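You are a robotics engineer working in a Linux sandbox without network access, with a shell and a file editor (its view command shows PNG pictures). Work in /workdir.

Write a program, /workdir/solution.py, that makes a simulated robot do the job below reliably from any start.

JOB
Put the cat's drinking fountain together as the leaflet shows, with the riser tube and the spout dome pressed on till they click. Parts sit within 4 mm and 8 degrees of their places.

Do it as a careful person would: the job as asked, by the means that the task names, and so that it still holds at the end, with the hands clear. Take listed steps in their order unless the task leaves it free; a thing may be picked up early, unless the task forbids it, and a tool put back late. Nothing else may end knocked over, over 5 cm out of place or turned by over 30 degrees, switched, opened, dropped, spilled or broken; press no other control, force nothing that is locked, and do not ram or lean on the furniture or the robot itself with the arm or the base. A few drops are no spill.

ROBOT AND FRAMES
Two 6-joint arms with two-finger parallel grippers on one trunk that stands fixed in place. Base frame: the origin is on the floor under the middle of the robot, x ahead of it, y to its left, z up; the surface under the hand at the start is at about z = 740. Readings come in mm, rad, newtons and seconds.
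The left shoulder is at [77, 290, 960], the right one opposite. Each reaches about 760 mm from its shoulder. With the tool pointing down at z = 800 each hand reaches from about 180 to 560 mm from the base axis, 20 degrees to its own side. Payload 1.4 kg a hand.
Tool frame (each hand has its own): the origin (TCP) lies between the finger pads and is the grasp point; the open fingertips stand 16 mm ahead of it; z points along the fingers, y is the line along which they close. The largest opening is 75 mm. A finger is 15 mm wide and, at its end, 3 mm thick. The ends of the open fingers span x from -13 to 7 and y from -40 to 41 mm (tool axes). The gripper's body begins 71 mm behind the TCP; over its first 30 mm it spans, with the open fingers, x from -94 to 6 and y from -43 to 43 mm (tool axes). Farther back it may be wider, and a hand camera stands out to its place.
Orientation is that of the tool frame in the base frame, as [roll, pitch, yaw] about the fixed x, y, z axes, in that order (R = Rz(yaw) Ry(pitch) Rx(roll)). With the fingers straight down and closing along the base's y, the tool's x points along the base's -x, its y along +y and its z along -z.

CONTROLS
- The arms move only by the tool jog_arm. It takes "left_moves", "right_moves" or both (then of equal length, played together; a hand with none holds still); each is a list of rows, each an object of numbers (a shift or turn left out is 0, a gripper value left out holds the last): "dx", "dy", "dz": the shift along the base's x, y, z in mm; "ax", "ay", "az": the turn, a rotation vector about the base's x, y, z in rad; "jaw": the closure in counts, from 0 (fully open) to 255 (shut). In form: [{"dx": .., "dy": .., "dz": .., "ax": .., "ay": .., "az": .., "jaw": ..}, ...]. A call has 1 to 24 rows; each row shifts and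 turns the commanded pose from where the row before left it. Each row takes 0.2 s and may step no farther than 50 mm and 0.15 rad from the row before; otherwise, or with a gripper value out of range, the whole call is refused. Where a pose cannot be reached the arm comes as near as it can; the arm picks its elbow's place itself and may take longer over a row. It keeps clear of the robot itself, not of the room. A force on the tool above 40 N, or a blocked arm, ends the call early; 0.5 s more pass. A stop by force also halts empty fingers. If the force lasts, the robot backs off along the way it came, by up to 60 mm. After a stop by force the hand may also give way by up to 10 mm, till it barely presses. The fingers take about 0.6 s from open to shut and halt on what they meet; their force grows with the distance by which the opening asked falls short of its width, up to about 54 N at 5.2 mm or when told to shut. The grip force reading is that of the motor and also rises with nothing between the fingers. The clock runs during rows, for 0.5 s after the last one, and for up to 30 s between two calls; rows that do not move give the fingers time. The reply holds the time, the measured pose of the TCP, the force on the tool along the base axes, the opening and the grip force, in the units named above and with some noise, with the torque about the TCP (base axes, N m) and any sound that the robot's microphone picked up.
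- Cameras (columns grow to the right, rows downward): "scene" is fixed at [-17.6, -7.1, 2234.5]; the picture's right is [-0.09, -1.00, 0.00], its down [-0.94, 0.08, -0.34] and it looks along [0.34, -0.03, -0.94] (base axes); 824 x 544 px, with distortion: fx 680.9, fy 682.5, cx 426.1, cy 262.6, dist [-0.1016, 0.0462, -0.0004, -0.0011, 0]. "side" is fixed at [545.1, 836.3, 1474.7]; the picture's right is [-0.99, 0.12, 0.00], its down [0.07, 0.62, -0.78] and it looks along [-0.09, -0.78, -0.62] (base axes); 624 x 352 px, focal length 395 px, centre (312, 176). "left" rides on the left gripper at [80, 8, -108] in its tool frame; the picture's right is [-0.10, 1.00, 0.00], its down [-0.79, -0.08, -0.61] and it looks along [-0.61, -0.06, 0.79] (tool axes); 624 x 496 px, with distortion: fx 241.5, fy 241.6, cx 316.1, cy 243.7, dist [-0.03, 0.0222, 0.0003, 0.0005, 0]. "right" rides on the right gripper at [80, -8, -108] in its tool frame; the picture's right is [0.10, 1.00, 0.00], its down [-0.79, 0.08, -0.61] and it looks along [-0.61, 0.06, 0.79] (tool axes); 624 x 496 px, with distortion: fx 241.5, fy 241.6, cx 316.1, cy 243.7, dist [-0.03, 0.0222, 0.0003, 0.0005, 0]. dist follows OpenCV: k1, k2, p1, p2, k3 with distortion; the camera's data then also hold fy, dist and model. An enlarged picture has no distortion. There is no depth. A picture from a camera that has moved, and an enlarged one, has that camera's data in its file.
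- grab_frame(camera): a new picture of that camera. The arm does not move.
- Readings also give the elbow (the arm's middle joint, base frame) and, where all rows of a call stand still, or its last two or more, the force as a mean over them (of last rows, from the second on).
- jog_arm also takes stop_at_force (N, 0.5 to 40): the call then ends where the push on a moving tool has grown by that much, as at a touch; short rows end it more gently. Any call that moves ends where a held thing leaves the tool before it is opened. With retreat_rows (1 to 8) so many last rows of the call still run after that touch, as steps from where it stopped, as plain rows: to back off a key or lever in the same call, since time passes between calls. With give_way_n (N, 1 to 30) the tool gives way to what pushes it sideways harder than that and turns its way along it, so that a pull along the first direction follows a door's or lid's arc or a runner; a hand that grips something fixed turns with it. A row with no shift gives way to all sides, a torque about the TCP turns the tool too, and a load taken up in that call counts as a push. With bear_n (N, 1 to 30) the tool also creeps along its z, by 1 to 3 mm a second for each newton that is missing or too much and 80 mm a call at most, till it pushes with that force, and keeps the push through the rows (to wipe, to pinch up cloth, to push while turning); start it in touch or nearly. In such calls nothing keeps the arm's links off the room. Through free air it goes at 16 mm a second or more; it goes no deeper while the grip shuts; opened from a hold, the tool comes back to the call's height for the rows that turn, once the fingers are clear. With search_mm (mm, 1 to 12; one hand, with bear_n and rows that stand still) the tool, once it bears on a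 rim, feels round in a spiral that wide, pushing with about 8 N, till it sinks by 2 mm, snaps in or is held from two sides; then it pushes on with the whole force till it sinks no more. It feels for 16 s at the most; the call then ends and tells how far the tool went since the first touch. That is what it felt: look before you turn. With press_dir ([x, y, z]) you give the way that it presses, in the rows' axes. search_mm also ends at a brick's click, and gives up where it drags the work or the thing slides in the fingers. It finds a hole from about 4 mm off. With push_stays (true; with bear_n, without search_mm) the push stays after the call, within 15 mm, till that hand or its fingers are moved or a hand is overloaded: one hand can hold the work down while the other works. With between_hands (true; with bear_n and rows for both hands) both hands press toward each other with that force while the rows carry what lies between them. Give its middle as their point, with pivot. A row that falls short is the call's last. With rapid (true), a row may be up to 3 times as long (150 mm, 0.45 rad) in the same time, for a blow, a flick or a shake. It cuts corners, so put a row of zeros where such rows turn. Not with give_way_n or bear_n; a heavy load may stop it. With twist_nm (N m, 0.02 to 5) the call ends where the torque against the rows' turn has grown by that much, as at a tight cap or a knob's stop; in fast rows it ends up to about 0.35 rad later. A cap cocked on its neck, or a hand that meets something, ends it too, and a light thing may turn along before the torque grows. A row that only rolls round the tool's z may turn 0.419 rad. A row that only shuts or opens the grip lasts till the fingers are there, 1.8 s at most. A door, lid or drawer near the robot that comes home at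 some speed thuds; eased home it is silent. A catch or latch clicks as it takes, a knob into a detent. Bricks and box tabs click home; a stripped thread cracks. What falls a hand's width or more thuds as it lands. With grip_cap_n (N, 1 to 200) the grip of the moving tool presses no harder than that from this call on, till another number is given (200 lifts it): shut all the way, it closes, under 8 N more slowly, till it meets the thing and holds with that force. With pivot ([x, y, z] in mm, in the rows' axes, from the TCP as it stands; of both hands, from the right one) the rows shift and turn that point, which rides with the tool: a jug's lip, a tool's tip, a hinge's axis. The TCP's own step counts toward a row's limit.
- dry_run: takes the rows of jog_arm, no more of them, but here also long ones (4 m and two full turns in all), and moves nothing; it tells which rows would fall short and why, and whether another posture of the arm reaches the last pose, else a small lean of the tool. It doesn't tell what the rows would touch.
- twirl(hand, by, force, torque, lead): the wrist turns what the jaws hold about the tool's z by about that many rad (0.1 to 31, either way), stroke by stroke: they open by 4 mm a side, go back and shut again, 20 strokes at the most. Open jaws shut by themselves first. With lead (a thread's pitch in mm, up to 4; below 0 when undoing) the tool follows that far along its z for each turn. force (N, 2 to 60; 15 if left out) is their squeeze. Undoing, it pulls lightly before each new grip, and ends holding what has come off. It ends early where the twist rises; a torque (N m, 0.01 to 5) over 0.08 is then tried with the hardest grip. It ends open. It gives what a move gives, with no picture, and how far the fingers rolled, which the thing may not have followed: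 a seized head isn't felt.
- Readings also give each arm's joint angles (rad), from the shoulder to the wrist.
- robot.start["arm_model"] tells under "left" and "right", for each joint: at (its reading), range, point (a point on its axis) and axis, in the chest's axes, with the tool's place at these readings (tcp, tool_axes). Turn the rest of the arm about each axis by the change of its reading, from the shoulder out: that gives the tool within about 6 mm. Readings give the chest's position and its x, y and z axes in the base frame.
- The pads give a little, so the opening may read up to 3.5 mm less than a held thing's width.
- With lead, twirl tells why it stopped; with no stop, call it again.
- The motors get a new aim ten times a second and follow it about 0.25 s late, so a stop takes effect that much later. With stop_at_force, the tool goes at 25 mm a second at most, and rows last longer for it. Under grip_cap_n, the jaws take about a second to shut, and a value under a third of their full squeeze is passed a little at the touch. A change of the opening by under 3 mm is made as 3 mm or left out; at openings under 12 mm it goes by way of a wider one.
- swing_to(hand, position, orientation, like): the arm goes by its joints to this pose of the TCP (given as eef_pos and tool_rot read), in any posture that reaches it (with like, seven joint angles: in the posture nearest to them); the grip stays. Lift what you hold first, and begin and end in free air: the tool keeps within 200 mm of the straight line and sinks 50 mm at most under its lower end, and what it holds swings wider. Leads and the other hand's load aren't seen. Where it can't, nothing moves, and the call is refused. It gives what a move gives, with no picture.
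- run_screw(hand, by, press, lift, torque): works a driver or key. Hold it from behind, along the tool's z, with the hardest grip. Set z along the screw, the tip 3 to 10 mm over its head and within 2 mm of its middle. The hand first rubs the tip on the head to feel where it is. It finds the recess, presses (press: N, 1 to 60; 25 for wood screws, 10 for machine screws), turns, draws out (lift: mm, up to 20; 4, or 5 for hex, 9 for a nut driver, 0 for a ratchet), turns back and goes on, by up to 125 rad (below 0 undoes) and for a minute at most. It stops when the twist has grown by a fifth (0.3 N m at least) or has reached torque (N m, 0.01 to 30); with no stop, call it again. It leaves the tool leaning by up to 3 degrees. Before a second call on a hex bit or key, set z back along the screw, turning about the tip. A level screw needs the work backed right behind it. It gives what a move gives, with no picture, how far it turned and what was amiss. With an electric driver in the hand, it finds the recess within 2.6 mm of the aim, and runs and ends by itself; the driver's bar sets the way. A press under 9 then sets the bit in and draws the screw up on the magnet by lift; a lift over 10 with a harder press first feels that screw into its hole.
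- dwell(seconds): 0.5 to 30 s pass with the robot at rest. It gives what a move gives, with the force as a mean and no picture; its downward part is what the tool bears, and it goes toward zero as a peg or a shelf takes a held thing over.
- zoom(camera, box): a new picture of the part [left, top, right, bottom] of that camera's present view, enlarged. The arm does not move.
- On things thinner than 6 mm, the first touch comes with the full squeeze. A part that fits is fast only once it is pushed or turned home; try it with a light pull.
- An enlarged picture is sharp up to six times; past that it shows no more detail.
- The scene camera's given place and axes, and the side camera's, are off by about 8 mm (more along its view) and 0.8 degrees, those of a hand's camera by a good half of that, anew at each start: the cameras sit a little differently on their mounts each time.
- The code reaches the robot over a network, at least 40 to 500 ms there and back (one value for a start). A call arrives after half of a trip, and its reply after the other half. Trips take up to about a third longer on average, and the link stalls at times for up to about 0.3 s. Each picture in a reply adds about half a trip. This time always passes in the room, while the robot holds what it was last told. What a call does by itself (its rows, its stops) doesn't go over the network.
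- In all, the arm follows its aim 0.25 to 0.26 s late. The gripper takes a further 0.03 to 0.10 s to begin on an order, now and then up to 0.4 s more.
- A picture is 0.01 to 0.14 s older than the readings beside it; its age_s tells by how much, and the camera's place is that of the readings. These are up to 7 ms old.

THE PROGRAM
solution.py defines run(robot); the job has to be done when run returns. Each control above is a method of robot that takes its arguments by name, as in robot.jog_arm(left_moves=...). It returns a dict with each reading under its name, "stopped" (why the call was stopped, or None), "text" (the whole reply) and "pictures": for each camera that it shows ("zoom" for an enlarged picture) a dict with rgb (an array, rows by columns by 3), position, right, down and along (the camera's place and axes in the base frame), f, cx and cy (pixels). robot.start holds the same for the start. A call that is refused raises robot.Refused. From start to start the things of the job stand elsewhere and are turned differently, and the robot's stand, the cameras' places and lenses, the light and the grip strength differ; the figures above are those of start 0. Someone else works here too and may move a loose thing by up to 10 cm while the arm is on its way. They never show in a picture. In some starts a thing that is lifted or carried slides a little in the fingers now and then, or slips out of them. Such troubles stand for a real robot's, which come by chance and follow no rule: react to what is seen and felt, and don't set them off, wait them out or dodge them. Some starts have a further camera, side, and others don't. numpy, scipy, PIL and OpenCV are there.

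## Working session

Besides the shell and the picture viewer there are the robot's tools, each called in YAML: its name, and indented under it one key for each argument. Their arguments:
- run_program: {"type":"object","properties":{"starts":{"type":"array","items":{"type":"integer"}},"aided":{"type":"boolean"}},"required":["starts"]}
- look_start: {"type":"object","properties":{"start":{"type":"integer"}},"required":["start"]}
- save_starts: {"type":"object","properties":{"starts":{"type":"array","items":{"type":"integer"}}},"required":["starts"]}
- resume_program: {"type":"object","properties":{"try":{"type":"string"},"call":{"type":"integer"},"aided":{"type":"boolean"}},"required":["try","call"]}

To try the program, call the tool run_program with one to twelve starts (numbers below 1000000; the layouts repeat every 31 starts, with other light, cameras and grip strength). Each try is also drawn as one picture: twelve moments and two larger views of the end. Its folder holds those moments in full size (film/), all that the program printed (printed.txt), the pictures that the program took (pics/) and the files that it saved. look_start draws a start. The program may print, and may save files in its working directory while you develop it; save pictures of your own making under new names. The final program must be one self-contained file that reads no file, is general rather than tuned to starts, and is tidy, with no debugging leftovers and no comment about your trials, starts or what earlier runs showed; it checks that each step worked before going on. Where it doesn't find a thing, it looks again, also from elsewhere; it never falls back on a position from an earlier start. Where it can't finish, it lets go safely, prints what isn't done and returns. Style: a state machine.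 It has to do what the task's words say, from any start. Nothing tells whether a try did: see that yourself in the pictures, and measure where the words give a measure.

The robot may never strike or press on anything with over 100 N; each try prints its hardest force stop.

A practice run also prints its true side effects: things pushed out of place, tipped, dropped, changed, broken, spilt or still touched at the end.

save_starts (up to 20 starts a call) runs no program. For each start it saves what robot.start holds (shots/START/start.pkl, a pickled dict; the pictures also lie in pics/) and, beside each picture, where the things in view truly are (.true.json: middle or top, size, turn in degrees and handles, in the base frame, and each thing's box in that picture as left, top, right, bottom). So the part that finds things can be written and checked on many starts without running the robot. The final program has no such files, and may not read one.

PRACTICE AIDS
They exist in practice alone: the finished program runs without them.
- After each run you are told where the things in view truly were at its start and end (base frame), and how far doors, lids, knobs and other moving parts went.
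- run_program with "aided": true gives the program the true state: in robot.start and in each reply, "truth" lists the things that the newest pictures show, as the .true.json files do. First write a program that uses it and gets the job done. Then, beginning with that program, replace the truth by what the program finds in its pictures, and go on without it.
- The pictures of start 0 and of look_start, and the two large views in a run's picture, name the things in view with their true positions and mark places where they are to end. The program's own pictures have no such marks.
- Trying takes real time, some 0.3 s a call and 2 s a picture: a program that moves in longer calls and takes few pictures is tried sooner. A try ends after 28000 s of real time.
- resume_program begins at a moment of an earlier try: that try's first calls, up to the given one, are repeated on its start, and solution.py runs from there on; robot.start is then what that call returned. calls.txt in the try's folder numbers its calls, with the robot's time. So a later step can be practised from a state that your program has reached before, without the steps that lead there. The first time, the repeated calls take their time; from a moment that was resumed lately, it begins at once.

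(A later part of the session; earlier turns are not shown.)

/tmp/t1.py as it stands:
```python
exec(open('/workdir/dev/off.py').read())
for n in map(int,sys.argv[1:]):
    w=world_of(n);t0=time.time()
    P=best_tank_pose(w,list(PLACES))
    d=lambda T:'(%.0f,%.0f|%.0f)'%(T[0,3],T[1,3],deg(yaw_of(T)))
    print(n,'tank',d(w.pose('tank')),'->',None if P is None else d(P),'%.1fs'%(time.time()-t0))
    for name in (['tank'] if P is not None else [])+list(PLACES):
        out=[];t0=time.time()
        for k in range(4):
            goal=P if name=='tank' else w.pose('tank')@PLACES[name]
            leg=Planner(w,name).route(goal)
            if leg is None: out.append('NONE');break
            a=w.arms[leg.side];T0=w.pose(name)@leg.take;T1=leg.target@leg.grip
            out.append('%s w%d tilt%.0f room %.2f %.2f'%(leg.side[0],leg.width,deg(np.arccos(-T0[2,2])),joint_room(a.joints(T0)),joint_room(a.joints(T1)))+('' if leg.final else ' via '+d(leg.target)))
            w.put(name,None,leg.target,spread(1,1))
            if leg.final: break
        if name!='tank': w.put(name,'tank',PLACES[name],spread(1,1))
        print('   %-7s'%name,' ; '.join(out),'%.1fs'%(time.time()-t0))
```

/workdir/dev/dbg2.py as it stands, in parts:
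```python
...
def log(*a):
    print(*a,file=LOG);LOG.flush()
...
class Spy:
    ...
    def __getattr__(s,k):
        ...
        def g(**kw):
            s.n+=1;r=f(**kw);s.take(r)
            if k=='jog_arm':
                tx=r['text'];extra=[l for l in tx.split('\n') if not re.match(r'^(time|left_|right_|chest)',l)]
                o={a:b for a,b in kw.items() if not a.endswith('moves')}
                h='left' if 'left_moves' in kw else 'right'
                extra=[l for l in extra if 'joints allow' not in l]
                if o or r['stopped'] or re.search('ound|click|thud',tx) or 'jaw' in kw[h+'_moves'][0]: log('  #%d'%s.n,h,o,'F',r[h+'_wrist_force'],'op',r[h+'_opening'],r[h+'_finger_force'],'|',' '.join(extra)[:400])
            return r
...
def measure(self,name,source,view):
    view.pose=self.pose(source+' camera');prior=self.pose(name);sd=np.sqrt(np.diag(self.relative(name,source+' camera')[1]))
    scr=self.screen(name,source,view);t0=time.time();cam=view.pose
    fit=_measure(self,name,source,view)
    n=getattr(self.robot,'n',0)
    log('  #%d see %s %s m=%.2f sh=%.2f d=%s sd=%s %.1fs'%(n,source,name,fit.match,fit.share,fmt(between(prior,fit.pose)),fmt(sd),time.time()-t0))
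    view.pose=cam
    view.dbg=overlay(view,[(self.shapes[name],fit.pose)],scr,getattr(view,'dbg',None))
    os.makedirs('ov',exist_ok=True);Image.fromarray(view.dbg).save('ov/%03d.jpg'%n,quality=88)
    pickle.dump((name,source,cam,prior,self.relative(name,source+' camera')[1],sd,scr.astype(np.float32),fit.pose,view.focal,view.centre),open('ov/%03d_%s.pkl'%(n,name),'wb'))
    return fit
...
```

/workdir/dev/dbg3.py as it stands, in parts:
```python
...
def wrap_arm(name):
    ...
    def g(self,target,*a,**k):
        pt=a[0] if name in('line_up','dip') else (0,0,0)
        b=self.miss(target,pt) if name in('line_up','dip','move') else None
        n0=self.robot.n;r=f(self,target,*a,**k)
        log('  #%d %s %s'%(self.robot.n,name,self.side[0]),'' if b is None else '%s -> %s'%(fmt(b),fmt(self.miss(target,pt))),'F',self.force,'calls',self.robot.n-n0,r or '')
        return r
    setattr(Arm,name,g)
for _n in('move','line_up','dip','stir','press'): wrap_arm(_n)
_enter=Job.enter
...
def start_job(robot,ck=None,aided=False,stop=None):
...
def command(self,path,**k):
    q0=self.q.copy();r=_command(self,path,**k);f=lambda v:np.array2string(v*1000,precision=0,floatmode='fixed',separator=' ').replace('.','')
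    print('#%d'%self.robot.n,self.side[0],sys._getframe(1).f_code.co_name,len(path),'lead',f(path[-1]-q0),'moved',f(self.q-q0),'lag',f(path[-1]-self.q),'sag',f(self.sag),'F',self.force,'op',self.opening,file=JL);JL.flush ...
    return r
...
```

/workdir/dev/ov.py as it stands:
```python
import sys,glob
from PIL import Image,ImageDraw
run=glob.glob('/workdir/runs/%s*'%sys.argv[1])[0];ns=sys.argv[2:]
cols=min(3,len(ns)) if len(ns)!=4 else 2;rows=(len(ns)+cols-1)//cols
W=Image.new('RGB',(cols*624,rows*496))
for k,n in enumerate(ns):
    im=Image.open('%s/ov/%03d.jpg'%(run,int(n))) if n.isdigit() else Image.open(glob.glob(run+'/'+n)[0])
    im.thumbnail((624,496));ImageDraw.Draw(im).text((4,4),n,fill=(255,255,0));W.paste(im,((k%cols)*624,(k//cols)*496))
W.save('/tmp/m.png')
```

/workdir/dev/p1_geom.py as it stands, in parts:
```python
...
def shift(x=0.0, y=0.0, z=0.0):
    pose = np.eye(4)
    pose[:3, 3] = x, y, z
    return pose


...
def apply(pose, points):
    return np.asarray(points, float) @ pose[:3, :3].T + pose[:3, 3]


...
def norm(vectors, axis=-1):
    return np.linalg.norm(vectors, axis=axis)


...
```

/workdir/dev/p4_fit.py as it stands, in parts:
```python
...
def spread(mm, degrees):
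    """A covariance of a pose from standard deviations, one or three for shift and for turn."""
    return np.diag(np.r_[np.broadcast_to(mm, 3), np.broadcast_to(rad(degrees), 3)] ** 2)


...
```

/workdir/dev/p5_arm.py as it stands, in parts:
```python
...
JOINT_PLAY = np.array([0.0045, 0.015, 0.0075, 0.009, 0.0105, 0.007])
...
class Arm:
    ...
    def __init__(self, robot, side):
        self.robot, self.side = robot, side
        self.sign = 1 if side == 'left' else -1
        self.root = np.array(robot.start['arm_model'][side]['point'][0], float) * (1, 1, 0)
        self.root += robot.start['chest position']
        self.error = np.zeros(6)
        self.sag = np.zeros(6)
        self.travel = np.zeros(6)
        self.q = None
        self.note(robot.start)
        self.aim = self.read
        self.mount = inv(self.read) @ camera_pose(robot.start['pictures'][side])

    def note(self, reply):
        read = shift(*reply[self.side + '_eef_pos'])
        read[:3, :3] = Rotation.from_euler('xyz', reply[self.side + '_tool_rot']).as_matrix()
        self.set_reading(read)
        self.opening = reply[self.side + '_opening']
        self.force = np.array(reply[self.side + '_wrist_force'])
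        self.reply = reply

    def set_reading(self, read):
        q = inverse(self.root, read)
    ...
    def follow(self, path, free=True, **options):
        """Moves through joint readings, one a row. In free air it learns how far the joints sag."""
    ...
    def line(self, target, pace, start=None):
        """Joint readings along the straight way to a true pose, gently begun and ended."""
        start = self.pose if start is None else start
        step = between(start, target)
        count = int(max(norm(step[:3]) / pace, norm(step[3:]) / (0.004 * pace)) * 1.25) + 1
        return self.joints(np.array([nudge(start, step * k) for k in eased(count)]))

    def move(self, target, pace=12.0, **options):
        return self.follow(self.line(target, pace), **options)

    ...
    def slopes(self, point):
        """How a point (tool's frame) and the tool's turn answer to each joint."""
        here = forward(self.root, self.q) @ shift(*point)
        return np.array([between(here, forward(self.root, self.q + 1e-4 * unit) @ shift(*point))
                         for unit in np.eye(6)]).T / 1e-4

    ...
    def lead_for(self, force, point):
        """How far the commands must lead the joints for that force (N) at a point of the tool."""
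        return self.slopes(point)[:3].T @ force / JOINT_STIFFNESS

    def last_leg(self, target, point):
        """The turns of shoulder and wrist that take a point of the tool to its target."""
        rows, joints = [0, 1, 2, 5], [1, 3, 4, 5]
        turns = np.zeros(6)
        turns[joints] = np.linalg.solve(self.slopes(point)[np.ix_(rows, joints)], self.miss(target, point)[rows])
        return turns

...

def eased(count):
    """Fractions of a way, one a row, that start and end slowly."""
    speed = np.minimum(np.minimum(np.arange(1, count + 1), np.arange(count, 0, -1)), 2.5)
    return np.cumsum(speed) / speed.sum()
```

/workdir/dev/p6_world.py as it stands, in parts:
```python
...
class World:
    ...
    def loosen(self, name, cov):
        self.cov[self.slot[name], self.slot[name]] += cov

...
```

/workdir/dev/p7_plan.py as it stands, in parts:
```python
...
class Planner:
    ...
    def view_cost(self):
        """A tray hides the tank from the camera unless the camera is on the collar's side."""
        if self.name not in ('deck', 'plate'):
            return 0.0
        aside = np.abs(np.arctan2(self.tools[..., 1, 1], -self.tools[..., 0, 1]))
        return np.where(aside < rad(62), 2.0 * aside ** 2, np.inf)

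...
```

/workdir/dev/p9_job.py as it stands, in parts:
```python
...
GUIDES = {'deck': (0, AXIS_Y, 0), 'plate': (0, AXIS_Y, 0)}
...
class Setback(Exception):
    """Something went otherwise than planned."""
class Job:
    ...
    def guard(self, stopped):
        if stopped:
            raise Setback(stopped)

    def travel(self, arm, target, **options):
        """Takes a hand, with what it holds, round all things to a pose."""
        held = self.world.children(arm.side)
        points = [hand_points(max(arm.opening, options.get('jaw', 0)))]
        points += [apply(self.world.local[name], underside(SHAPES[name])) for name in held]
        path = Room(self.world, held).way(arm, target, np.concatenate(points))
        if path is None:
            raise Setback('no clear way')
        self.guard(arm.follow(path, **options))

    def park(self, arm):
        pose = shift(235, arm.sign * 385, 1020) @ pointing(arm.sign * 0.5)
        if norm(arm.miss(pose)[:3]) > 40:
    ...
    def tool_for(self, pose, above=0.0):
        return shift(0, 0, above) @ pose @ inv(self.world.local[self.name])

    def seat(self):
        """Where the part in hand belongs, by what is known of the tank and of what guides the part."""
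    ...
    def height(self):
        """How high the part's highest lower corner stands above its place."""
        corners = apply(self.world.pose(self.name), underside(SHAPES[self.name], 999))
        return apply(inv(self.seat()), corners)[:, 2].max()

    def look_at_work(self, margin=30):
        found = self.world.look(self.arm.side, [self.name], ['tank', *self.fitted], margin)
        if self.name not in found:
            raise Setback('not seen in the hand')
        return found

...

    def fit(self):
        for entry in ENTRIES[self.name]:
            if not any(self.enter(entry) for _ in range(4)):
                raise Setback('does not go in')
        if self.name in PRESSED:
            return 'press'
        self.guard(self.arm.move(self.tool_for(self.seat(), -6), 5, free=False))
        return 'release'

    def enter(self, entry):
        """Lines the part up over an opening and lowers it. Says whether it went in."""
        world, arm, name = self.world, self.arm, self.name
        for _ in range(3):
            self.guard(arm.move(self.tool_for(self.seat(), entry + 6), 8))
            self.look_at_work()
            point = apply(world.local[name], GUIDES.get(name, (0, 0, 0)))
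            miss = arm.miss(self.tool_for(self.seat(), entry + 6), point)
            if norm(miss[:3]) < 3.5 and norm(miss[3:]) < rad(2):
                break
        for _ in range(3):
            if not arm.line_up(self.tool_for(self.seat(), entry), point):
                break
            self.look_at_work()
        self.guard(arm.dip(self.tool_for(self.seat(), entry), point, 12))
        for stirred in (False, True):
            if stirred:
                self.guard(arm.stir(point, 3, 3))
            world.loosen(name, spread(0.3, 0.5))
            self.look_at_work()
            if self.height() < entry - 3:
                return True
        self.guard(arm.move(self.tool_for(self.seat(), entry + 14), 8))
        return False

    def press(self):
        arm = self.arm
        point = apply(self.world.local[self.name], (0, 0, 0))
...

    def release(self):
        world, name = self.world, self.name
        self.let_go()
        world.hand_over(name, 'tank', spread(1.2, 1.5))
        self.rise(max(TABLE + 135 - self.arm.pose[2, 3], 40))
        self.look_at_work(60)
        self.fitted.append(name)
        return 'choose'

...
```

View /workdir/runs/017_start18/film.png

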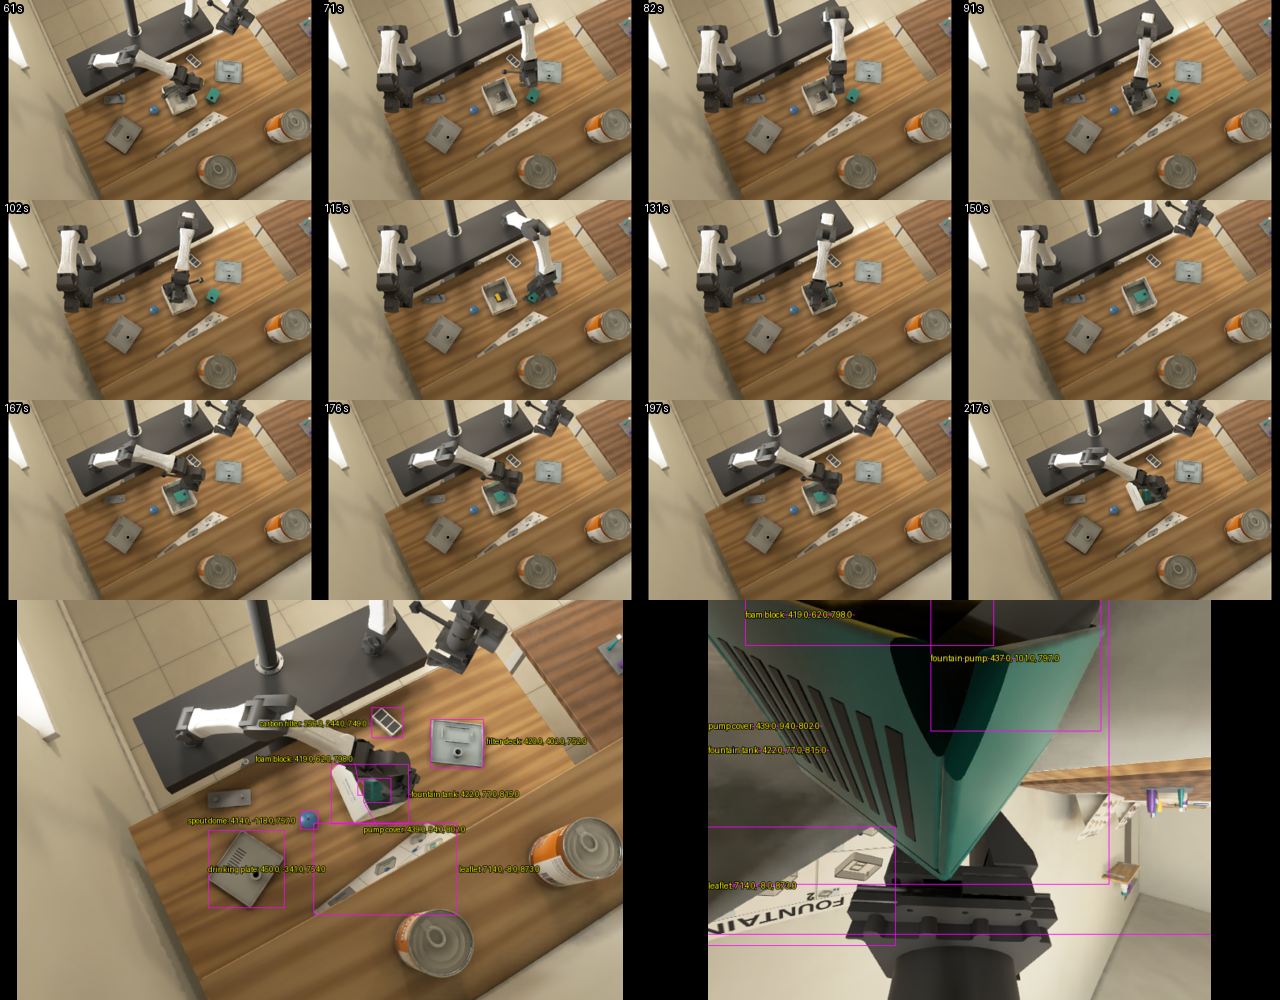

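```bash
cd /workdir; python - <<'E'
p='dev/p5_arm.py';s=open(p).read()
a=s.index("    def last_leg");b=s.index("def eased")
s=s[:a]+'''    def lower(self, target, depth):
        """Goes to a pose, and from there straight down by depth, where it may meet something."""
        return self.follow([*self.line(target, 4), *self.line(shift(0, 0, -depth) @ target, 4, target)], free=False)

    def stir(self, point, aside, radius):
        """Bears down lightly while the wrist draws a spiral, with a point of the tool, about a
        spot that lies aside (x, y) from it."""
        wrist = np.linalg.inv(self.slopes(point)[:2, 3:5])
        middle = self.q + self.sag + self.lead_for(np.array([0, 0, -3.0]), point)
        middle += np.r_[0, JOINT_PLAY[1], 0, wrist @ np.clip(aside, -2, 2), 0]
        path = []
        for k in range(23):
            swing = np.array([np.cos(0.9 * k), np.sin(0.9 * k)])
            size = norm(wrist) * 0.7 * radius * (k + 1) / 23 + JOINT_PLAY[3:5] * 1.9
            path.append(middle + np.r_[0, 0, 0, swing * size, 0.012 * np.sin(0.55 * k)])
        return self.command([*path, middle])

    def press(self, point):
        """Presses straight down with a point of the tool, ever harder, till something snaps or the
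        command leads by as much as the robot allows."""
        for force in range(4, 33, 2):
            lead = self.lead_for(np.array([0, 0, -force]), point)
            if lead[1] > 0.175 or self.command([self.q + self.sag + lead], rest=2) or self.snapped:
                break
        return self.command([self.q + self.sag + lead * k for k in (0.6, 0.3, 0.1)])


'''+s[b:]
s=s.replace("        self.reply = reply\n","        self.reply = reply\n        self.snapped |= any(sound in reply.get('text', '') for sound in ('snap', 'click'))\n")
s=s.replace("        self.q = None\n","        self.q, self.snapped = None, False\n")
open(p,'w').write(s)
p='dev/p7_plan.py';s=open(p).read()
s=s.replace("self.tools[..., 1, 1], -self.tools[..., 0, 1]","self.tools[..., 1, 1], self.tools[..., 0, 1]")
open(p,'w').write(s)
p='dev/p9_job.py';s=open(p).read()
a=s.index("    def enter(self");b=s.index("    def release")
s=s[:a]+'''    def enter(self, entry):
        """Lines the part up over an opening and lowers it. Says whether it went in."""
        arm, guide = self.arm, GUIDES.get(self.name, (0, 0, 0))
        for _ in range(4):
            self.guard(arm.move(self.tool_for(self.seat(), entry + 7), 8))
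            self.look_at_work()
            point = apply(self.world.local[self.name], guide)
            miss = arm.miss(self.tool_for(self.seat(), entry + 7), point)
            if norm(miss[:2]) < 2.5 and norm(miss[3:]) < rad(1.5):
                break
        self.guard(arm.lower(self.tool_for(self.seat(), entry + 2), 12))
        for radius in (0, 3):
            if radius:
                self.guard(arm.stir(point, arm.miss(self.tool_for(self.seat()), point)[:2], radius))
            self.look_at_work()
            if self.height() < entry - 3:
                return True
        self.guard(arm.move(self.tool_for(self.seat(), entry + 14), 8))
        return False

    def press(self):
        self.guard(self.arm.press(self.world.local[self.name][:3, 3]))
        if not self.arm.snapped:
            raise Setback('no click')
        return 'release'

'''+s[b:]
s=s.replace("""    def look_at_work(self, margin=30):
""","""    def look_at_work(self, margin=30):
        if self.world.parent[self.name] in SIDES:
            self.world.loosen(self.name, spread(0.3, 0.5))
""")
s=s.replace("""    def fit(self):
""","""    def fit(self):
        self.arm.snapped = False
""")
s=s.replace("""        self.guard(arm.follow(path, **options))
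""","""        self.guard(arm.follow(path, **options))
        for name in held:
            self.world.loosen(name, spread(1.5, 3))
""")
open(p,'w').write(s)
p='dev/dbg3.py';s=open(p).read()
s=s.replace("pt=a[0] if name in('line_up','dip') else (0,0,0)","pt=(0,0,0)").replace("if name in('line_up','dip','move')","if name in('lower','move')").replace("('move','line_up','dip','stir','press')","('move','lower','stir','press')")
open(p,'w').write(s)
p='dev/dbg2.py';s=open(p).read()
s=s.replace("'ound|click|thud'","'heard'").replace("    log('  #%d see","    if fit.share>0.02: log('  #%d see")
open(p,'w').write(s)
E
cat > solution.py <<'E'
for _f in('h','dbg2','dbg3'): exec(open('/workdir/dev/%s.py'%_f).read())
def run(robot):
    start_job(robot,aided=True)
E
(OMP_NUM_THREADS=1 python /tmp/t1.py 18 )
```

```text
18 tank (418,46|-6) -> (400,50|150) 2.1s
   tank    l w3 tilt15 room 0.20 0.65 0.1s
   pump    l w44 tilt12 room 0.76 0.32 0.1s
   foam    l w44 tilt12 room 0.72 0.52 0.1s
   cover   l w58 tilt12 room 0.49 0.52 0.1s
   riser   r w16 tilt12 room 0.39 0.38 0.1s
   deck    l w28 tilt12 room 0.26 0.48 0.1s
   filter  l w46 tilt0 room 0.57 0.35 0.1s
   plate   r w32 tilt12 room 0.25 0.37 0.1s
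   dome    r w50 tilt12 room 0.55 0.35 0.1s
```

run_program:
  starts: [18,9]
  aided: true

```text
start 18: the program ran to its end; ended at 59 s after 32 calls; force stops 0; side effects: none; picture: runs/018_start18/film.png
truly, at the start (base frame, mm): fountain tank middle [418.0, 46.0, 782.0], turned -6.0 degrees; fountain pump middle [263.0, 89.0, 763.0], turned 64.0 degrees; foam block middle [401.0, 217.0, 755.0], turned -34.0 degrees; pump cover middle [507.0, 228.0, 760.0], turned -149.0 degrees; filter deck middle [420.0, 402.0, 752.0], turned -125.0 degrees; carbon filter middle [256.0, 244.0, 749.0], turned -164.0 degrees; drinking plate middle [450.0, -341.0, 754.0], turned -62.0 degrees; riser tube middle [256.0, -257.0, 790.0], turned -114.0 degrees; spout dome middle [414.0, -118.0, 757.0], turned 105.0 degrees; drying stand middle [240.0, -294.0, 753.0], turned -114.0 degrees
truly, at the end (base frame, mm): fountain tank middle [404.0, 54.0, 782.0], turned 150.0 degrees; fountain pump middle [263.0, 89.0, 763.0], turned 64.0 degrees; foam block middle [401.0, 217.0, 755.0], turned -34.0 degrees; pump cover middle [507.0, 228.0, 760.0], turned -149.0 degrees; filter deck middle [420.0, 402.0, 752.0], turned -125.0 degrees; carbon filter middle [256.0, 244.0, 749.0], turned -164.0 degrees; drinking plate middle [450.0, -341.0, 754.0], turned -62.0 degrees; riser tube middle [256.0, -257.0, 790.0], turned -114.0 degrees; spout dome middle [414.0, -118.0, 757.0], turned 105.0 degrees; drying stand middle [240.0, -294.0, 753.0], turned -114.0 degrees
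pump: the fingers met something
end 32 calls []

start 9: the program ran to its end; ended at 63 s after 39 calls; force stops 0; side effects: cat pump is still touched; picture: runs/018_start9/film.png
truly, at the start (base frame, mm): fountain tank middle [465.0, 95.0, 782.0], turned -31.0 degrees; fountain pump middle [308.0, 273.0, 763.0], turned 126.0 degrees; foam block middle [232.0, -76.0, 755.0], turned 75.0 degrees; pump cover middle [442.0, 263.0, 760.0], turned 5.0 degrees; filter deck middle [354.0, 409.0, 752.0], turned -96.0 degrees; carbon filter middle [247.0, 141.0, 749.0], turned -148.0 degrees; drinking plate middle [496.0, -133.0, 754.0], turned -176.0 degrees; riser tube middle [234.0, -205.0, 790.0], turned -70.0 degrees; spout dome middle [342.0, -237.0, 757.0], turned -159.0 degrees; drying stand middle [247.0, -242.0, 753.0], turned -70.0 degrees; leaflet middle [705.0, 126.0, 873.0], turned -90.0 degrees
truly, at the end (base frame, mm): fountain tank middle [349.0, 25.0, 782.0], turned 44.0 degrees; fountain pump middle [329.0, 45.0, 767.0], turned 44.0 degrees; foam block middle [232.0, -76.0, 755.0], turned 75.0 degrees; pump cover middle [442.0, 263.0, 760.0], turned 5.0 degrees; filter deck middle [354.0, 409.0, 752.0], turned -96.0 degrees; carbon filter middle [247.0, 141.0, 749.0], turned -148.0 degrees; drinking plate middle [496.0, -133.0, 754.0], turned -176.0 degrees; riser tube middle [234.0, -205.0, 790.0], turned -70.0 degrees; spout dome middle [342.0, -237.0, 757.0], turned -159.0 degrees; drying stand middle [247.0, -242.0, 753.0], turned -70.0 degrees; leaflet middle [705.0, 126.0, 873.0], turned -90.0 degrees
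pump: not seen in the hand
end 39 calls []
```

```bash
cd /workdir/runs; cut -c1-200 018_start18/log.txt; tail -22 018_start9/log.txt | cut -c1-200; cd ..; python dev/ov.py 018_start18 $(ls runs/018_start18/ov/*.jpg | tail -6 | sed 's/.*\///;s/.jpg//'); cp /tmp/m.png /tmp/m1.png;  python dev/ov.py 018_start9 $(ls runs/018_start9/ov/*.jpg | tail -3 | sed 's/.*\///;s/.jpg//')
```

```text
== #0 t=0 real=0 prepare None 
  #1 left {} F [0.6, -0.4, 0.0] op 75.0 0.1 | 
  #3 left {} F [-0.4, 0.5, -0.2] op 30.1 0.0 | 
  #5 right {} F [0.9, -0.7, -0.1] op 75.0 0.0 | 
  #7 right {} F [0.2, -0.1, -0.4] op 30.4 0.1 | 
== #8 t=7 real=15 survey None 
== #8 t=7 real=15 choose None 
== #8 t=7 real=17 plan tank 
== #8 t=7 real=17 take tank true c=[418.0, 46.0, 782.0] yaw=-6.0 tilt=0 z=[740.0, 825.0] | est [418.  46. 740.] yaw -6.0 lean 0.0
  #10 left {} F [-1.7, -0.2, 0.3] op 23.2 0.1 | 
  #11 see left tank m=0.83 sh=0.97 d=[  1.3 -13.9   5.8  -3.7  -0.2   2.4] sd=[11.0 12.5  8.6  3.4  3.4  3.9] 0.5s
  #12 move l [ -1.2  -0.1 -21.0  -3.6   0.4   2.4] -> [ 1.8 -1.4  3.3 -0.3 -0.8 -0.3] F [ 3.  -1.4  0.5] calls 1 
  #13 see left tank m=0.76 sh=0.87 d=[ 1.2  2.2  1.1 -0.0  0.1  0.2] sd=[1.9 2.9 2.0 0.6 0.6 0.5] 0.2s
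  #14 move l [  2.6   1.2 -23.4  -0.5  -0.8  -0.1] -> [-0.3 -0.4 -2.6  0.2  0.1  0.2] F [ 1.1 -0.2  0.6] calls 1 
  #15 left {} F [-1.2, 0.3, -0.6] op 2.8 55.2 | 
  #16 move l [ 0.0  0.0 35.0  0.0  0.0  0.0] -> [ 0.9 -1.4 16.4 -1.0 -0.5 -0.0] F [ 0.8 -0.1 -4. ] calls 1 
  #17 see left tank m=0.76 sh=0.72 d=[ 0.1 -0.3 -0.5 -0.3 -0.1 -0.2] sd=[1.5 2.1 2.1 3.0 3.0 3.0] 0.1s
== #17 t=26 real=42 carry tank true c=[419.0, 48.0, 800.0] yaw=-6.0 tilt=1 z=[755.0, 844.0] | est [417.4  48.6 758.8] yaw -5.8 lean 1.0
== #19 t=35 real=56 set_down tank 
  #20 see left tank m=0.77 sh=0.72 d=[-0.1 -0.3 -0.7 -0.5  0.0  0.0] sd=[1.5 1.5 1.6 3.0 3.0 3.0] 0.2s
  #21 move l [  8.7  -1.2 -28.0   0.2  -3.4   0.3] -> [ 5.0  0.0 -2.6 -0.2 -1.3 -0.3] F [-1.3  0.1  0. ] calls 1 
  #23 left {} F [-0.5, 0.6, -0.1] op 12.7 0.7 | 
  #24 move l [ 0.0  0.0 50.0  0.0  0.0  0.0] -> [-2.1  1.7 -4.9  0.6  0.4  0.1] F [ 0.6 -0.8 -0.7] calls 1 
  #25 see left tank m=0.84 sh=0.95 d=[-0.2  1.8 -9.3 -0.5 -0.9 -0.2] sd=[9.4 9.8 6.1 1.8 1.8 3.8] 0.2s
== #25 t=42 real=67 choose tank true c=[404.0, 54.0, 782.0] yaw=150.0 tilt=0 z=[740.0, 825.0] | est [392.6  51.  740. ] yaw 150.1 lean 0.0
== #25 t=42 real=67 plan pump 
== #25 t=42 real=67 take pump true c=[263.0, 89.0, 763.0] yaw=64.0 tilt=0 z=[740.0, 786.0] | est [263.  89. 740.] yaw 64.0 lean 0.0
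  #27 right {} F [-0.6, 0.1, 0.5] op 64.2 0.0 | 
  #29 see right pump m=0.74 sh=1.00 d=[ 3.0 -6.5  1.9 -1.4  0.6  1.7] sd=[9.8 9.4 6.9 3.4 3.4 3.9] 0.2s
  #30 move r [  4.8  -4.4 -23.6  -1.2   0.6   1.9] -> [-0.1  1.8  1.0  0.2 -0.2  0.1] F [ 0.4 -0.1  0.7] calls 1 
  #31 see right pump m=0.65 sh=1.00 d=[ 1.4 -0.5 -0.0  0.0  0.1 -0.1] sd=[2.0 1.3 1.2 0.5 0.5 0.5] 0.2s
  #32 move r [  0.9   1.5 -37.9   0.3  -0.1   0.0] -> [ 1.4 -0.4 -8.2  0.1 -0.1  0.0] F [-0.1 -0.5  1. ] calls 1 
!! setback the fingers met something
== #32 t=58 real=84 recover pump 
== #32 t=58 real=84 finish pump 
== end #32 t=58 real=84 []
  #25 left {} F [-1.2, -0.4, 0.6] op 64.0 0.1 | 
  #26 see left pump m=0.61 sh=1.00 d=[ 6.5 -2.3 -4.7  0.4 -0.0  0.6] sd=[6.9 7.9 4.7 1.5 1.5 3.0] 0.1s
  #27 move l [  3.4  -6.1 -33.5  -0.5   0.8   0.5] -> [-2.1 -0.7 -0.8  0.1  0.1  0.0] F [ 1.  -0.3  0.8] calls 1 
  #28 see left pump m=0.60 sh=1.00 d=[-0.5 -1.5  0.4 -0.0  0.2 -0.3] sd=[1.5 2.8 1.6 0.6 0.6 0.6] 0.1s
  #29 move l [ -2.2  -2.0 -39.5   0.0   0.3  -0.3] -> [-1.4 -1.1  0.2 -0.1  0.1 -0.1] F [0.2 0.  0.6] calls 1 
  #30 left {} F [-0.3, -0.6, 0.9] op 43.4 50.5 | 
  #31 move l [ 0.0  0.0 35.0  0.0  0.0  0.0] -> [ 0.0 -0.5 -1.6  0.1  0.1 -0.1] F [ 0.7  0.2 -1.8] calls 1 
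  #32 see left pump m=0.62 sh=0.73 d=[ 0.8  0.5  0.6  0.2 -0.2  0.2] sd=[1.9 1.7 2.0 3.0 3.0 3.0] 0.1s
== #32 t=49 real=77 carry pump true c=[308.0, 273.0, 799.0] yaw=126.0 tilt=0 z=[776.0, 822.0] | est [309.4 273.8 777. ] yaw 126.4 lean 0.3
  #35 see left tank m=0.79 sh=0.86 d=[-2.0  2.6  3.2 -0.2  0.4 -0.1] sd=[8.1 8.1 5.6 1.8 1.8 2.2] 0.3s
  #35 see left pump m=0.73 sh=0.72 d=[ 0.5 -0.6 -0.4 -1.2 -1.0  0.2] sd=[1.5 1.5 1.5 3.1 3.1 3.1] 0.6s
== #35 t=56 real=89 fit pump 
  #36 move l [ -1.1   2.7 -75.4   1.0   1.0  -0.0] -> [-0.9 -1.1 -0.6 -0.2  0.0  0.0] F [ 0.1 -0.2 -0.2] calls 1 
  #37 see left tank m=0.90 sh=0.16 d=[ 1.5  0.5 -0.1 -0.1 -0.3  0.2] sd=[2.4 2.6 2.0 0.7 0.7 0.6] 0.1s
  #37 see left pump m=0.56 sh=0.32 d=[-0.2  0.0  0.2 -0.1 -0.5  0.2] sd=[0.6 0.6 0.7 0.9 0.9 1.2] 0.1s
  #38 lower l [ 0.2 -0.8 -5.8 -0.2  0.2  0.0] -> [ 0.4  0.5  5.2 -0.1 -0.2 -0.0] F [-0.3  0.6  6.4] calls 1 
  #39 see left tank m=0.91 sh=0.17 d=[ 0.1 -0.1 -0.2 -0.0  0.0  0.1] sd=[0.8 0.7 1.7 0.4 0.4 0.3] 0.1s
  #39 see left pump m=0.05 sh=0.21 d=[-0.1  0.1 -0.1 -0.3 -0.2 -0.0] sd=[0.6 0.6 0.5 0.8 0.7 1.1] 0.0s
!! setback not seen in the hand
== #39 t=62 real=99 recover pump 
== #39 t=62 real=99 finish pump 
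== end #39 t=62 real=99 []
```

View /tmp/m1.png

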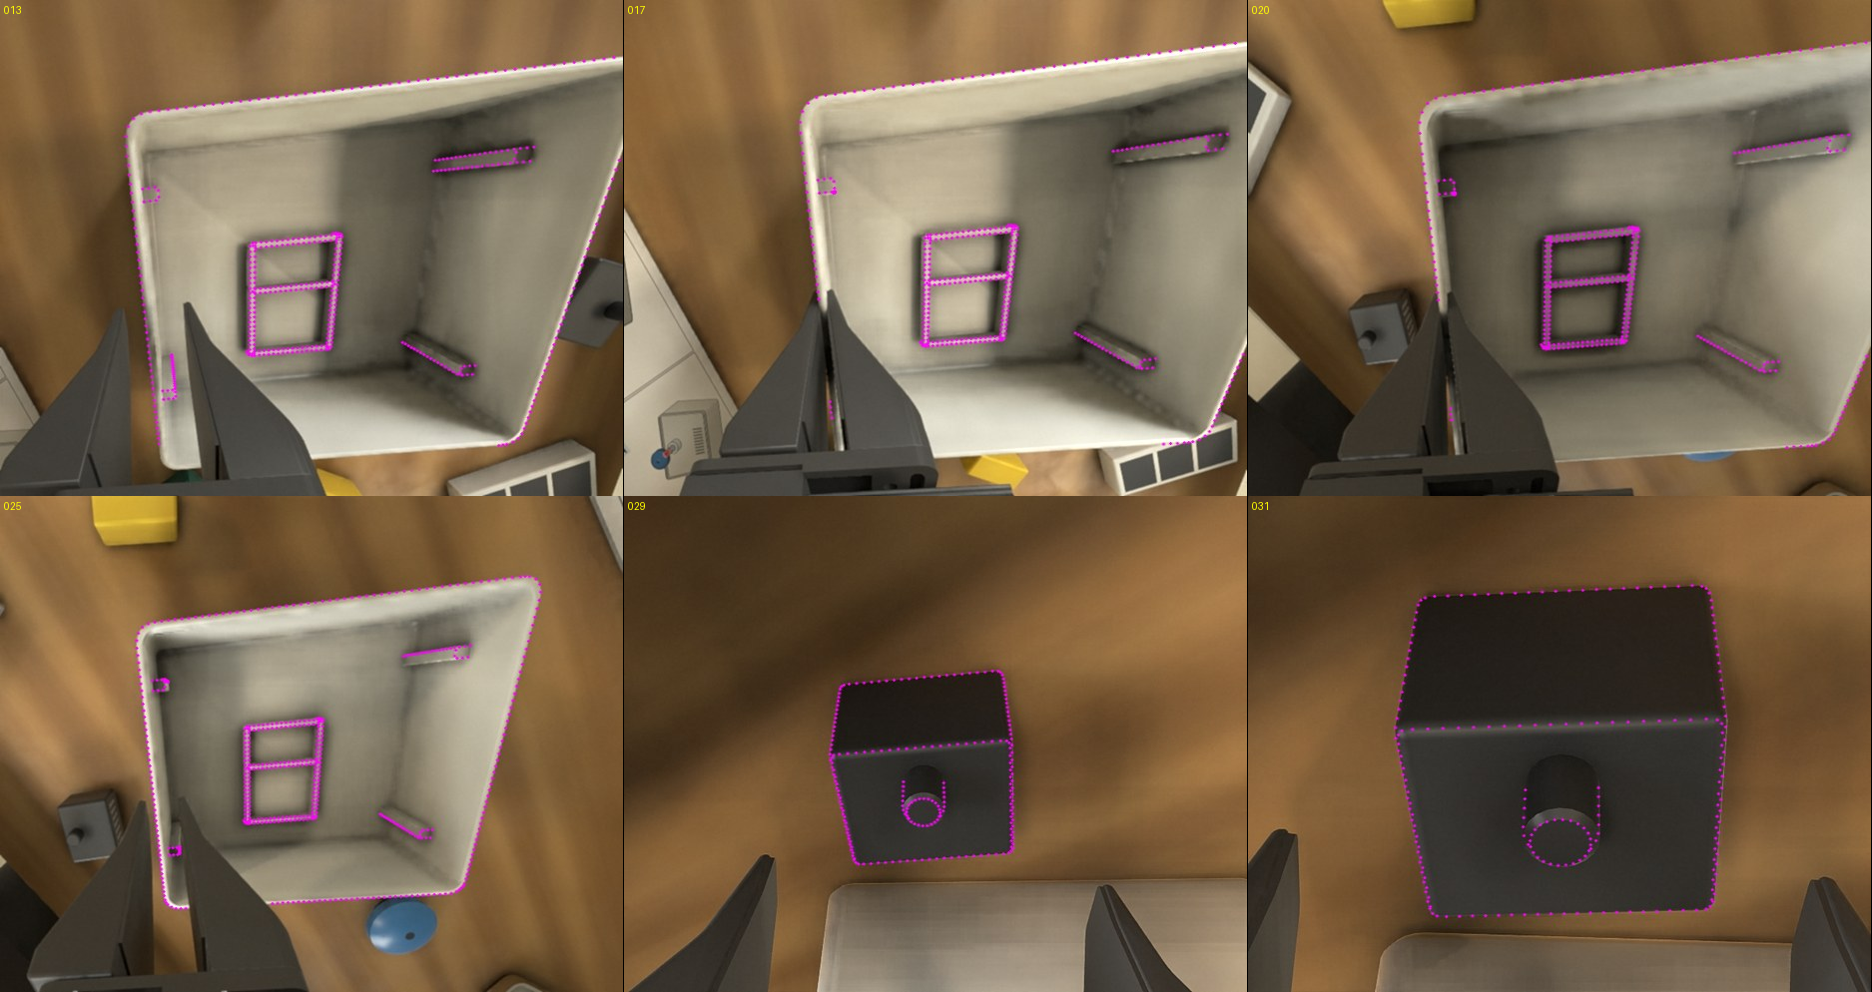

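View /tmp/m.png

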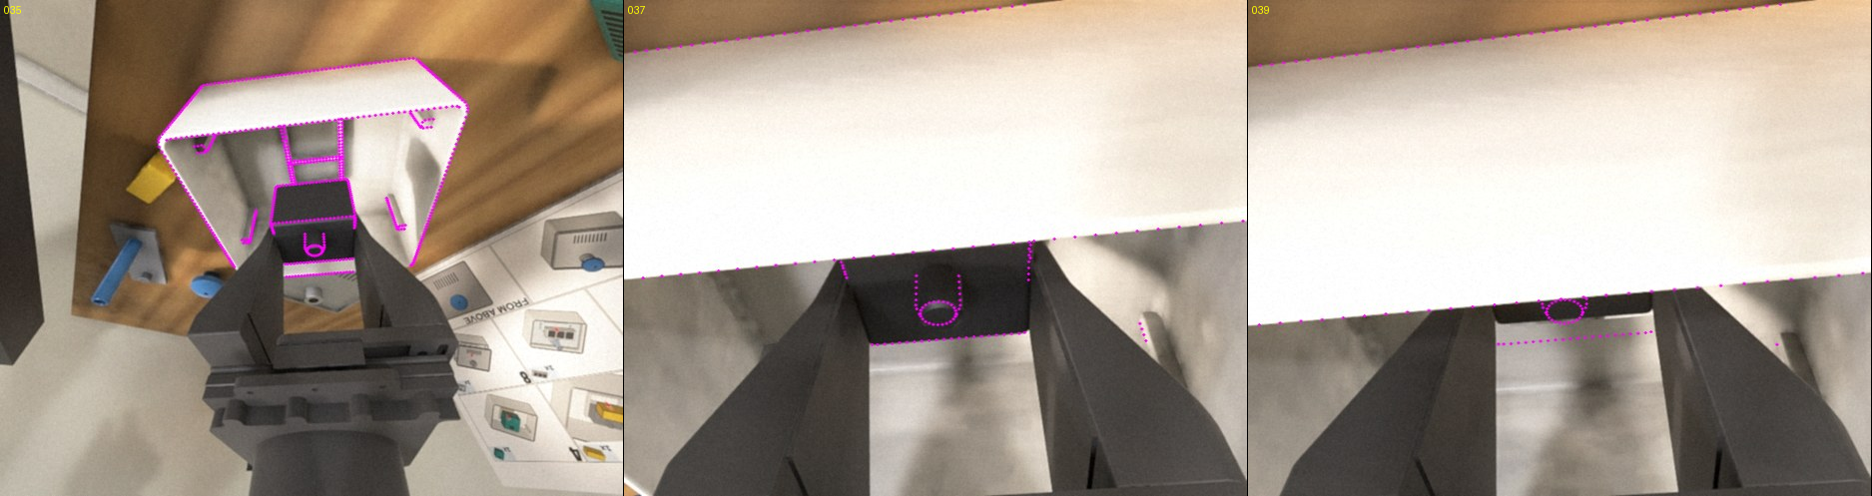

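```bash
cd /workdir/runs; cut -c1-200 018_start18/joints.txt; head -30 018_start9/log.txt | tail -22| cut -c1-200; cat 018_start9/joints.txt | cut -c1-200
```

```text
#9 r follow 18 lead [-1165  -296   341   -48   -22  -664] moved [-1160  -285   330   -35   -13  -656] lag [ -5 -12  11 -13  -9  -8] sag [0 0 0 0 0 0] F [ 0.8 -0.1  0.3] op 30.4
#10 l follow 15 lead [ -115   714  -605  -165   279 -1591] moved [ -111   696  -593  -168   267 -1584] lag [ -3  17 -12   3  11  -7] sag [0 0 0 0 0 0] F [-1.7 -0.2  0.3] op 23.2
#12 l follow 4 lead [  20  -39  159 -158   70  -40] moved [  17  -20  156 -149   59  -37] lag [  4 -19   3  -9  11  -4] sag [ 1  1 -2  6  0  0] F [ 3.  -1.4  0.5] op 23.2
#14 l follow 4 lead [  9  39  58 -97  14  14] moved [  7  20  52 -88   5  11] lag [ 3 19  5 -9  9  3] sag [-0 -1 -3  3  0  2] F [ 1.1 -0.2  0.6] op 23.2
#15 l relax 1 lead [-0  1 -3  2  0  2] moved [-1 -1  1  2  1  1] lag [ 1  2 -3 -0 -0  0] sag [-0  1 -3  2  0  2] F [-1.2  0.3 -0.6] op 2.8
#16 l follow 4 lead [  0 -52 -82 123   1   2] moved [ -2 -15 -55  86 -13  -1] lag [  2 -37 -27  36  14   2] sag [-0  1 -3  2  0  2] F [ 0.8 -0.1 -4. ] op 2.8
#19 l follow 37 lead [-513 -424  661  -70 -483 3071] moved [-509 -419  656  -43 -437 3073] lag [ -5  -5   6 -27 -46  -2] sag [ -0  -8 -10  11   6   2] F [ 1.2  0.  -3.1] op 2.8
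#21 l follow 7 lead [  -9   58   49 -140  -60  -27] moved [  -8   52   40 -104  -32  -23] lag [ -0   5   9 -36 -28  -4] sag [ -0 -14  -6   2  -3  -3] F [-1.3  0.1  0. ] op 2.8
#22 l relax 1 lead [ -0 -14  -6   2  -3  -3] moved [-1 -1  0  5  1 -1] lag [  1 -12  -7  -3  -3  -2] sag [ -0 -14  -6   2  -3  -3] F [-1.   0.3 -1.6] op 2.8
#24 l follow 6 lead [   0 -110 -108  188   -2   -3] moved [   1  -92 -102  181    0    2] lag [ -1 -19  -6   8  -2  -5] sag [ -0 -14  -6   2  -3  -3] F [ 0.6 -0.8 -0.7] op 12.7
#26 l follow 23 lead [ 1389  -618    99   387   234 -1213] moved [ 1386  -609    92   374   227 -1202] lag [  4 -10   8  13   7 -11] sag [-0 -9 -3  0 -3 -3] F [1.3 0.5 0.7] op 12.7
#28 r follow 27 lead [1557  883 -413 -424  220 1672] moved [1556  868 -420 -414  210 1671] lag [  1  15   7 -10  10   1] sag [-0  2  2 -2  1 -1] F [-1.  -0.5  1.2] op 64.2
#30 r follow 4 lead [-20  62  25 -59  13 -58] moved [-16  46  22 -49   2 -48] lag [ -4  16   3 -10  11 -10] sag [-2  1  1 -1  0 -3] F [ 0.4 -0.1  0.7] op 64.2
#32 r follow 6 lead [  -1   81   50 -125    1   -4] moved [  3  51  35 -88  -1   2] lag [ -4  30  16 -37   2  -6] sag [-1  1 -2 -1  0 -3] F [-0.1 -0.5  1. ] op 64.2
== #8 t=6 real=17 take tank true c=[465.0, 95.0, 782.0] yaw=-31.0 tilt=0 z=[740.0, 825.0] | est [465.  95. 740.] yaw -31.0 lean 0.0
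  #10 left {} F [0.5, -0.5, 0.8] op 22.6 0.2 | 
  #11 see left tank m=0.78 sh=0.85 d=[-2.0  8.1 -2.3 -0.2  1.2  4.6] sd=[10.6 11.4  7.9  3.2  3.2  3.8] 0.3s
  #12 move l [ -1.8   3.2 -27.4   0.1   1.0   4.6] -> [ 0.0  0.9 -0.2 -0.2 -0.2  0.2] F [-0.3 -1.1  0.5] calls 1 
  #13 see left tank m=0.77 sh=0.86 d=[ 0.3  0.2 -0.2  0.1  0.0  0.1] sd=[1.4 2.0 1.4 0.4 0.4 0.4] 0.1s
  #14 move l [ -0.3   1.3 -28.3  -0.1  -0.2   0.3] -> [-0.2 -0.6 -0.1 -0.2  0.1 -0.3] F [ 0.1 -0.3  0.5] calls 1 
  #15 left {} F [-0.5, -1.4, 0.7] op 2.9 50.3 | 
  #16 move l [ 0.0  0.0 35.0  0.0  0.0  0.0] -> [10.9 -4.7  9.6 -1.6 -2.6  0.1] F [ 1.1  0.5 -2.9] calls 1 
  #17 see left tank m=0.76 sh=0.74 d=[-0.3  0.2  0.3  0.2  0.2  0.0] sd=[1.7 1.9 2.0 3.0 3.0 3.0] 0.1s
== #17 t=25 real=41 carry tank true c=[452.0, 101.0, 802.0] yaw=-31.0 tilt=3 z=[754.0, 850.0] | est [449.8 102.9 761.8] yaw -29.9 lean 3.3
== #18 t=31 real=49 set_down tank 
  #19 see left tank m=0.70 sh=0.74 d=[ 0.1 -0.2 -0.3 -0.0 -0.0  0.0] sd=[1.5 1.5 1.5 3.0 3.0 3.0] 0.2s
  #20 move l [  3.8   4.2 -30.5   0.9  -1.1  -0.1] -> [  0.5   3.3 -10.2   0.9  -0.5  -0.1] F [-2.6  0.8  5.4] calls 1 
  #22 left {} F [-0.2, -0.2, -0.3] op 11.8 0.0 | 
  #23 move l [ 0.0  0.0 50.0  0.0  0.0  0.0] -> [-2.8  2.7 -2.4  0.8  0.9 -0.0] F [-0.8  1.1 -1.2] calls 1 
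  #24 see left tank m=0.74 sh=0.86 d=[-0.4 -1.3  0.9 -1.4  0.2 -0.1] sd=[9.7 8.6 5.8 1.6 1.6 3.7] 0.2s
== #24 t=37 real=60 choose tank true c=[349.0, 25.0, 782.0] yaw=44.0 tilt=0 z=[740.0, 825.0] | est [348.4  20.4 740. ] yaw 44.9 lean 0.0
== #24 t=37 real=60 plan pump 
== #24 t=37 real=60 take pump true c=[308.0, 273.0, 763.0] yaw=126.0 tilt=0 z=[740.0, 786.0] | est [308. 273. 740.] yaw 126.0 lean 0.0
  #25 left {} F [-1.2, -0.4, 0.6] op 64.0 0.1 | 
  #26 see left pump m=0.61 sh=1.00 d=[ 6.5 -2.3 -4.7  0.4 -0.0  0.6] sd=[6.9 7.9 4.7 1.5 1.5 3.0] 0.1s
  #27 move l [  3.4  -6.1 -33.5  -0.5   0.8   0.5] -> [-2.1 -0.7 -0.8  0.1  0.1  0.0] F [ 1.  -0.3  0.8] calls 1 
#9 r follow 15 lead [-970 -337  183  179   24 -472] moved [-963 -326  179  166   19 -467] lag [ -7 -11   4  14   5  -5] sag [0 0 0 0 0 0] F [ 0.7  0.2 -1.2] op 30.1
#10 l follow 19 lead [  47  241   98 -299  210 2161] moved [  44  222   97 -290  206 2155] lag [ 3 18  1 -9  4  5] sag [0 0 0 0 0 0] F [ 0.5 -0.5  0.8] op 22.6
#12 l follow 5 lead [  12   55   63 -105   14  -81] moved [  5  43  51 -89   4 -73] lag [  7  12  12 -16  10  -9] sag [-1  1 -3  0 -3 -1] F [-0.3 -1.1  0.5] op 22.6
#14 l follow 5 lead [   7   56   68 -118   -2  -11] moved [   3   42   60 -107   -3   -9] lag [  3  15   8 -11   0  -2] sag [-1 -1  1 -3 -3 -1] F [ 0.1 -0.3  0.5] op 22.6
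#15 l relax 1 lead [-1 -1  1 -3 -3 -1] moved [-1 -1 -0  3 -0  4] lag [-0  0  1 -5 -3 -5] sag [-1 -1  1 -3 -3 -1] F [-0.5 -1.4  0.7] op 2.9
#16 l follow 4 lead [ -1 -73 -72 129  -3  -1] moved [ -2 -38 -51 142  -2   0] lag [  2 -35 -21 -14  -2  -2] sag [-1 -1  1 -3 -3 -1] F [ 1.1  0.5 -2.9] op 2.9
#18 l follow 23 lead [ -501    94  -127  -236  -270 -1809] moved [ -500    91  -125  -224  -235 -1812] lag [ -1   3  -2 -12 -36   3] sag [ -1  -9  -6 -12  -3  -1] F [ 0.3  0.4 -3. ] op 2.9
#20 l follow 7 lead [   9   53   53 -115  -45   21] moved [  4  32  36 -72  -7   7] lag [  5  21  18 -42 -38  15] sag [  1 -11  -7  -8 -12   4] F [-2.6  0.8  5.4] op 2.9
#21 l relax 1 lead [  1 -11  -7  -8 -12   4] moved [-1 -1 -2  3  2 -1] lag [  2  -9  -5 -11 -14   5] sag [  1 -11  -7  -8 -12   4] F [-1.7  1.4 -1.5] op 2.9
#23 l follow 6 lead [   1  -94 -117  172  -12    4] moved [  -1  -75 -101  156   -6    0] lag [  2 -19 -16  16  -6   3] sag [  1 -11  -7  -8 -12   4] F [-0.8  1.1 -1.2] op 11.8
#25 l follow 20 lead [ 896 -494  822 -272 -110 -520] moved [ 892 -510  822 -267 -106 -515] lag [ 4 15  1 -5 -5 -5] sag [  1  -8  -8  -1 -12   4] F [-1.2 -0.4  0.6] op 64.0
#27 l follow 6 lead [ -21  130   35 -145   12  -30] moved [ -12  121   29 -136    9  -22] lag [-9  9  6 -8  4 -9] sag [ 0 -4 -8  1 -4  3] F [ 1.  -0.3  0.8] op 64.0
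#29 l follow 7 lead [ -13  143   58 -190   -4   -9] moved [  -5  136   51 -183   -1    0] lag [-8  7  6 -6 -3 -9] sag [ 0 -5 -5  1 -4  1] F [0.2 0.  0.6] op 64.0
#30 l relax 1 lead [ 0 -6 -3  2 -4  1] moved [ 2 -1  2 -2 -1  0] lag [-2 -6 -5  4 -3  0] sag [ 0 -6 -3  2 -4  1] F [-0.3 -0.6  0.9] op 43.4
#31 l follow 4 lead [   0 -142  -56  177   -4    1] moved [   3 -127  -46  172    2    1] lag [ -3 -15 -10   6  -6  -0] sag [ 0 -6 -3  2 -4  1] F [ 0.7  0.2 -1.8] op 43.4
#34 l follow 19 lead [-685  285 -660  327  151  744] moved [-679  277 -663  336  148  740] lag [-6  9  3 -9  3  4] sag [ 0 -3 -3 -1 -4  1] F [-0.3 -0.5  0.3] op 43.4
#36 l follow 12 lead [   8  157  112 -239   -4   10] moved [   6  146  107 -226   -1    7] lag [  2  11   6 -14  -3   3] sag [-0 -5 -4 -0 -6 -1] F [ 0.1 -0.2 -0.2] op 43.4
#38 l follow 6 lead [  1  54  17 -66  10  -1] moved [  0  30   3 -29   7  -2] lag [  0  25  14 -38   3   0] sag [-0 -4 -3 -2 -6 -1] F [-0.3  0.6  6.4] op 43.4
```

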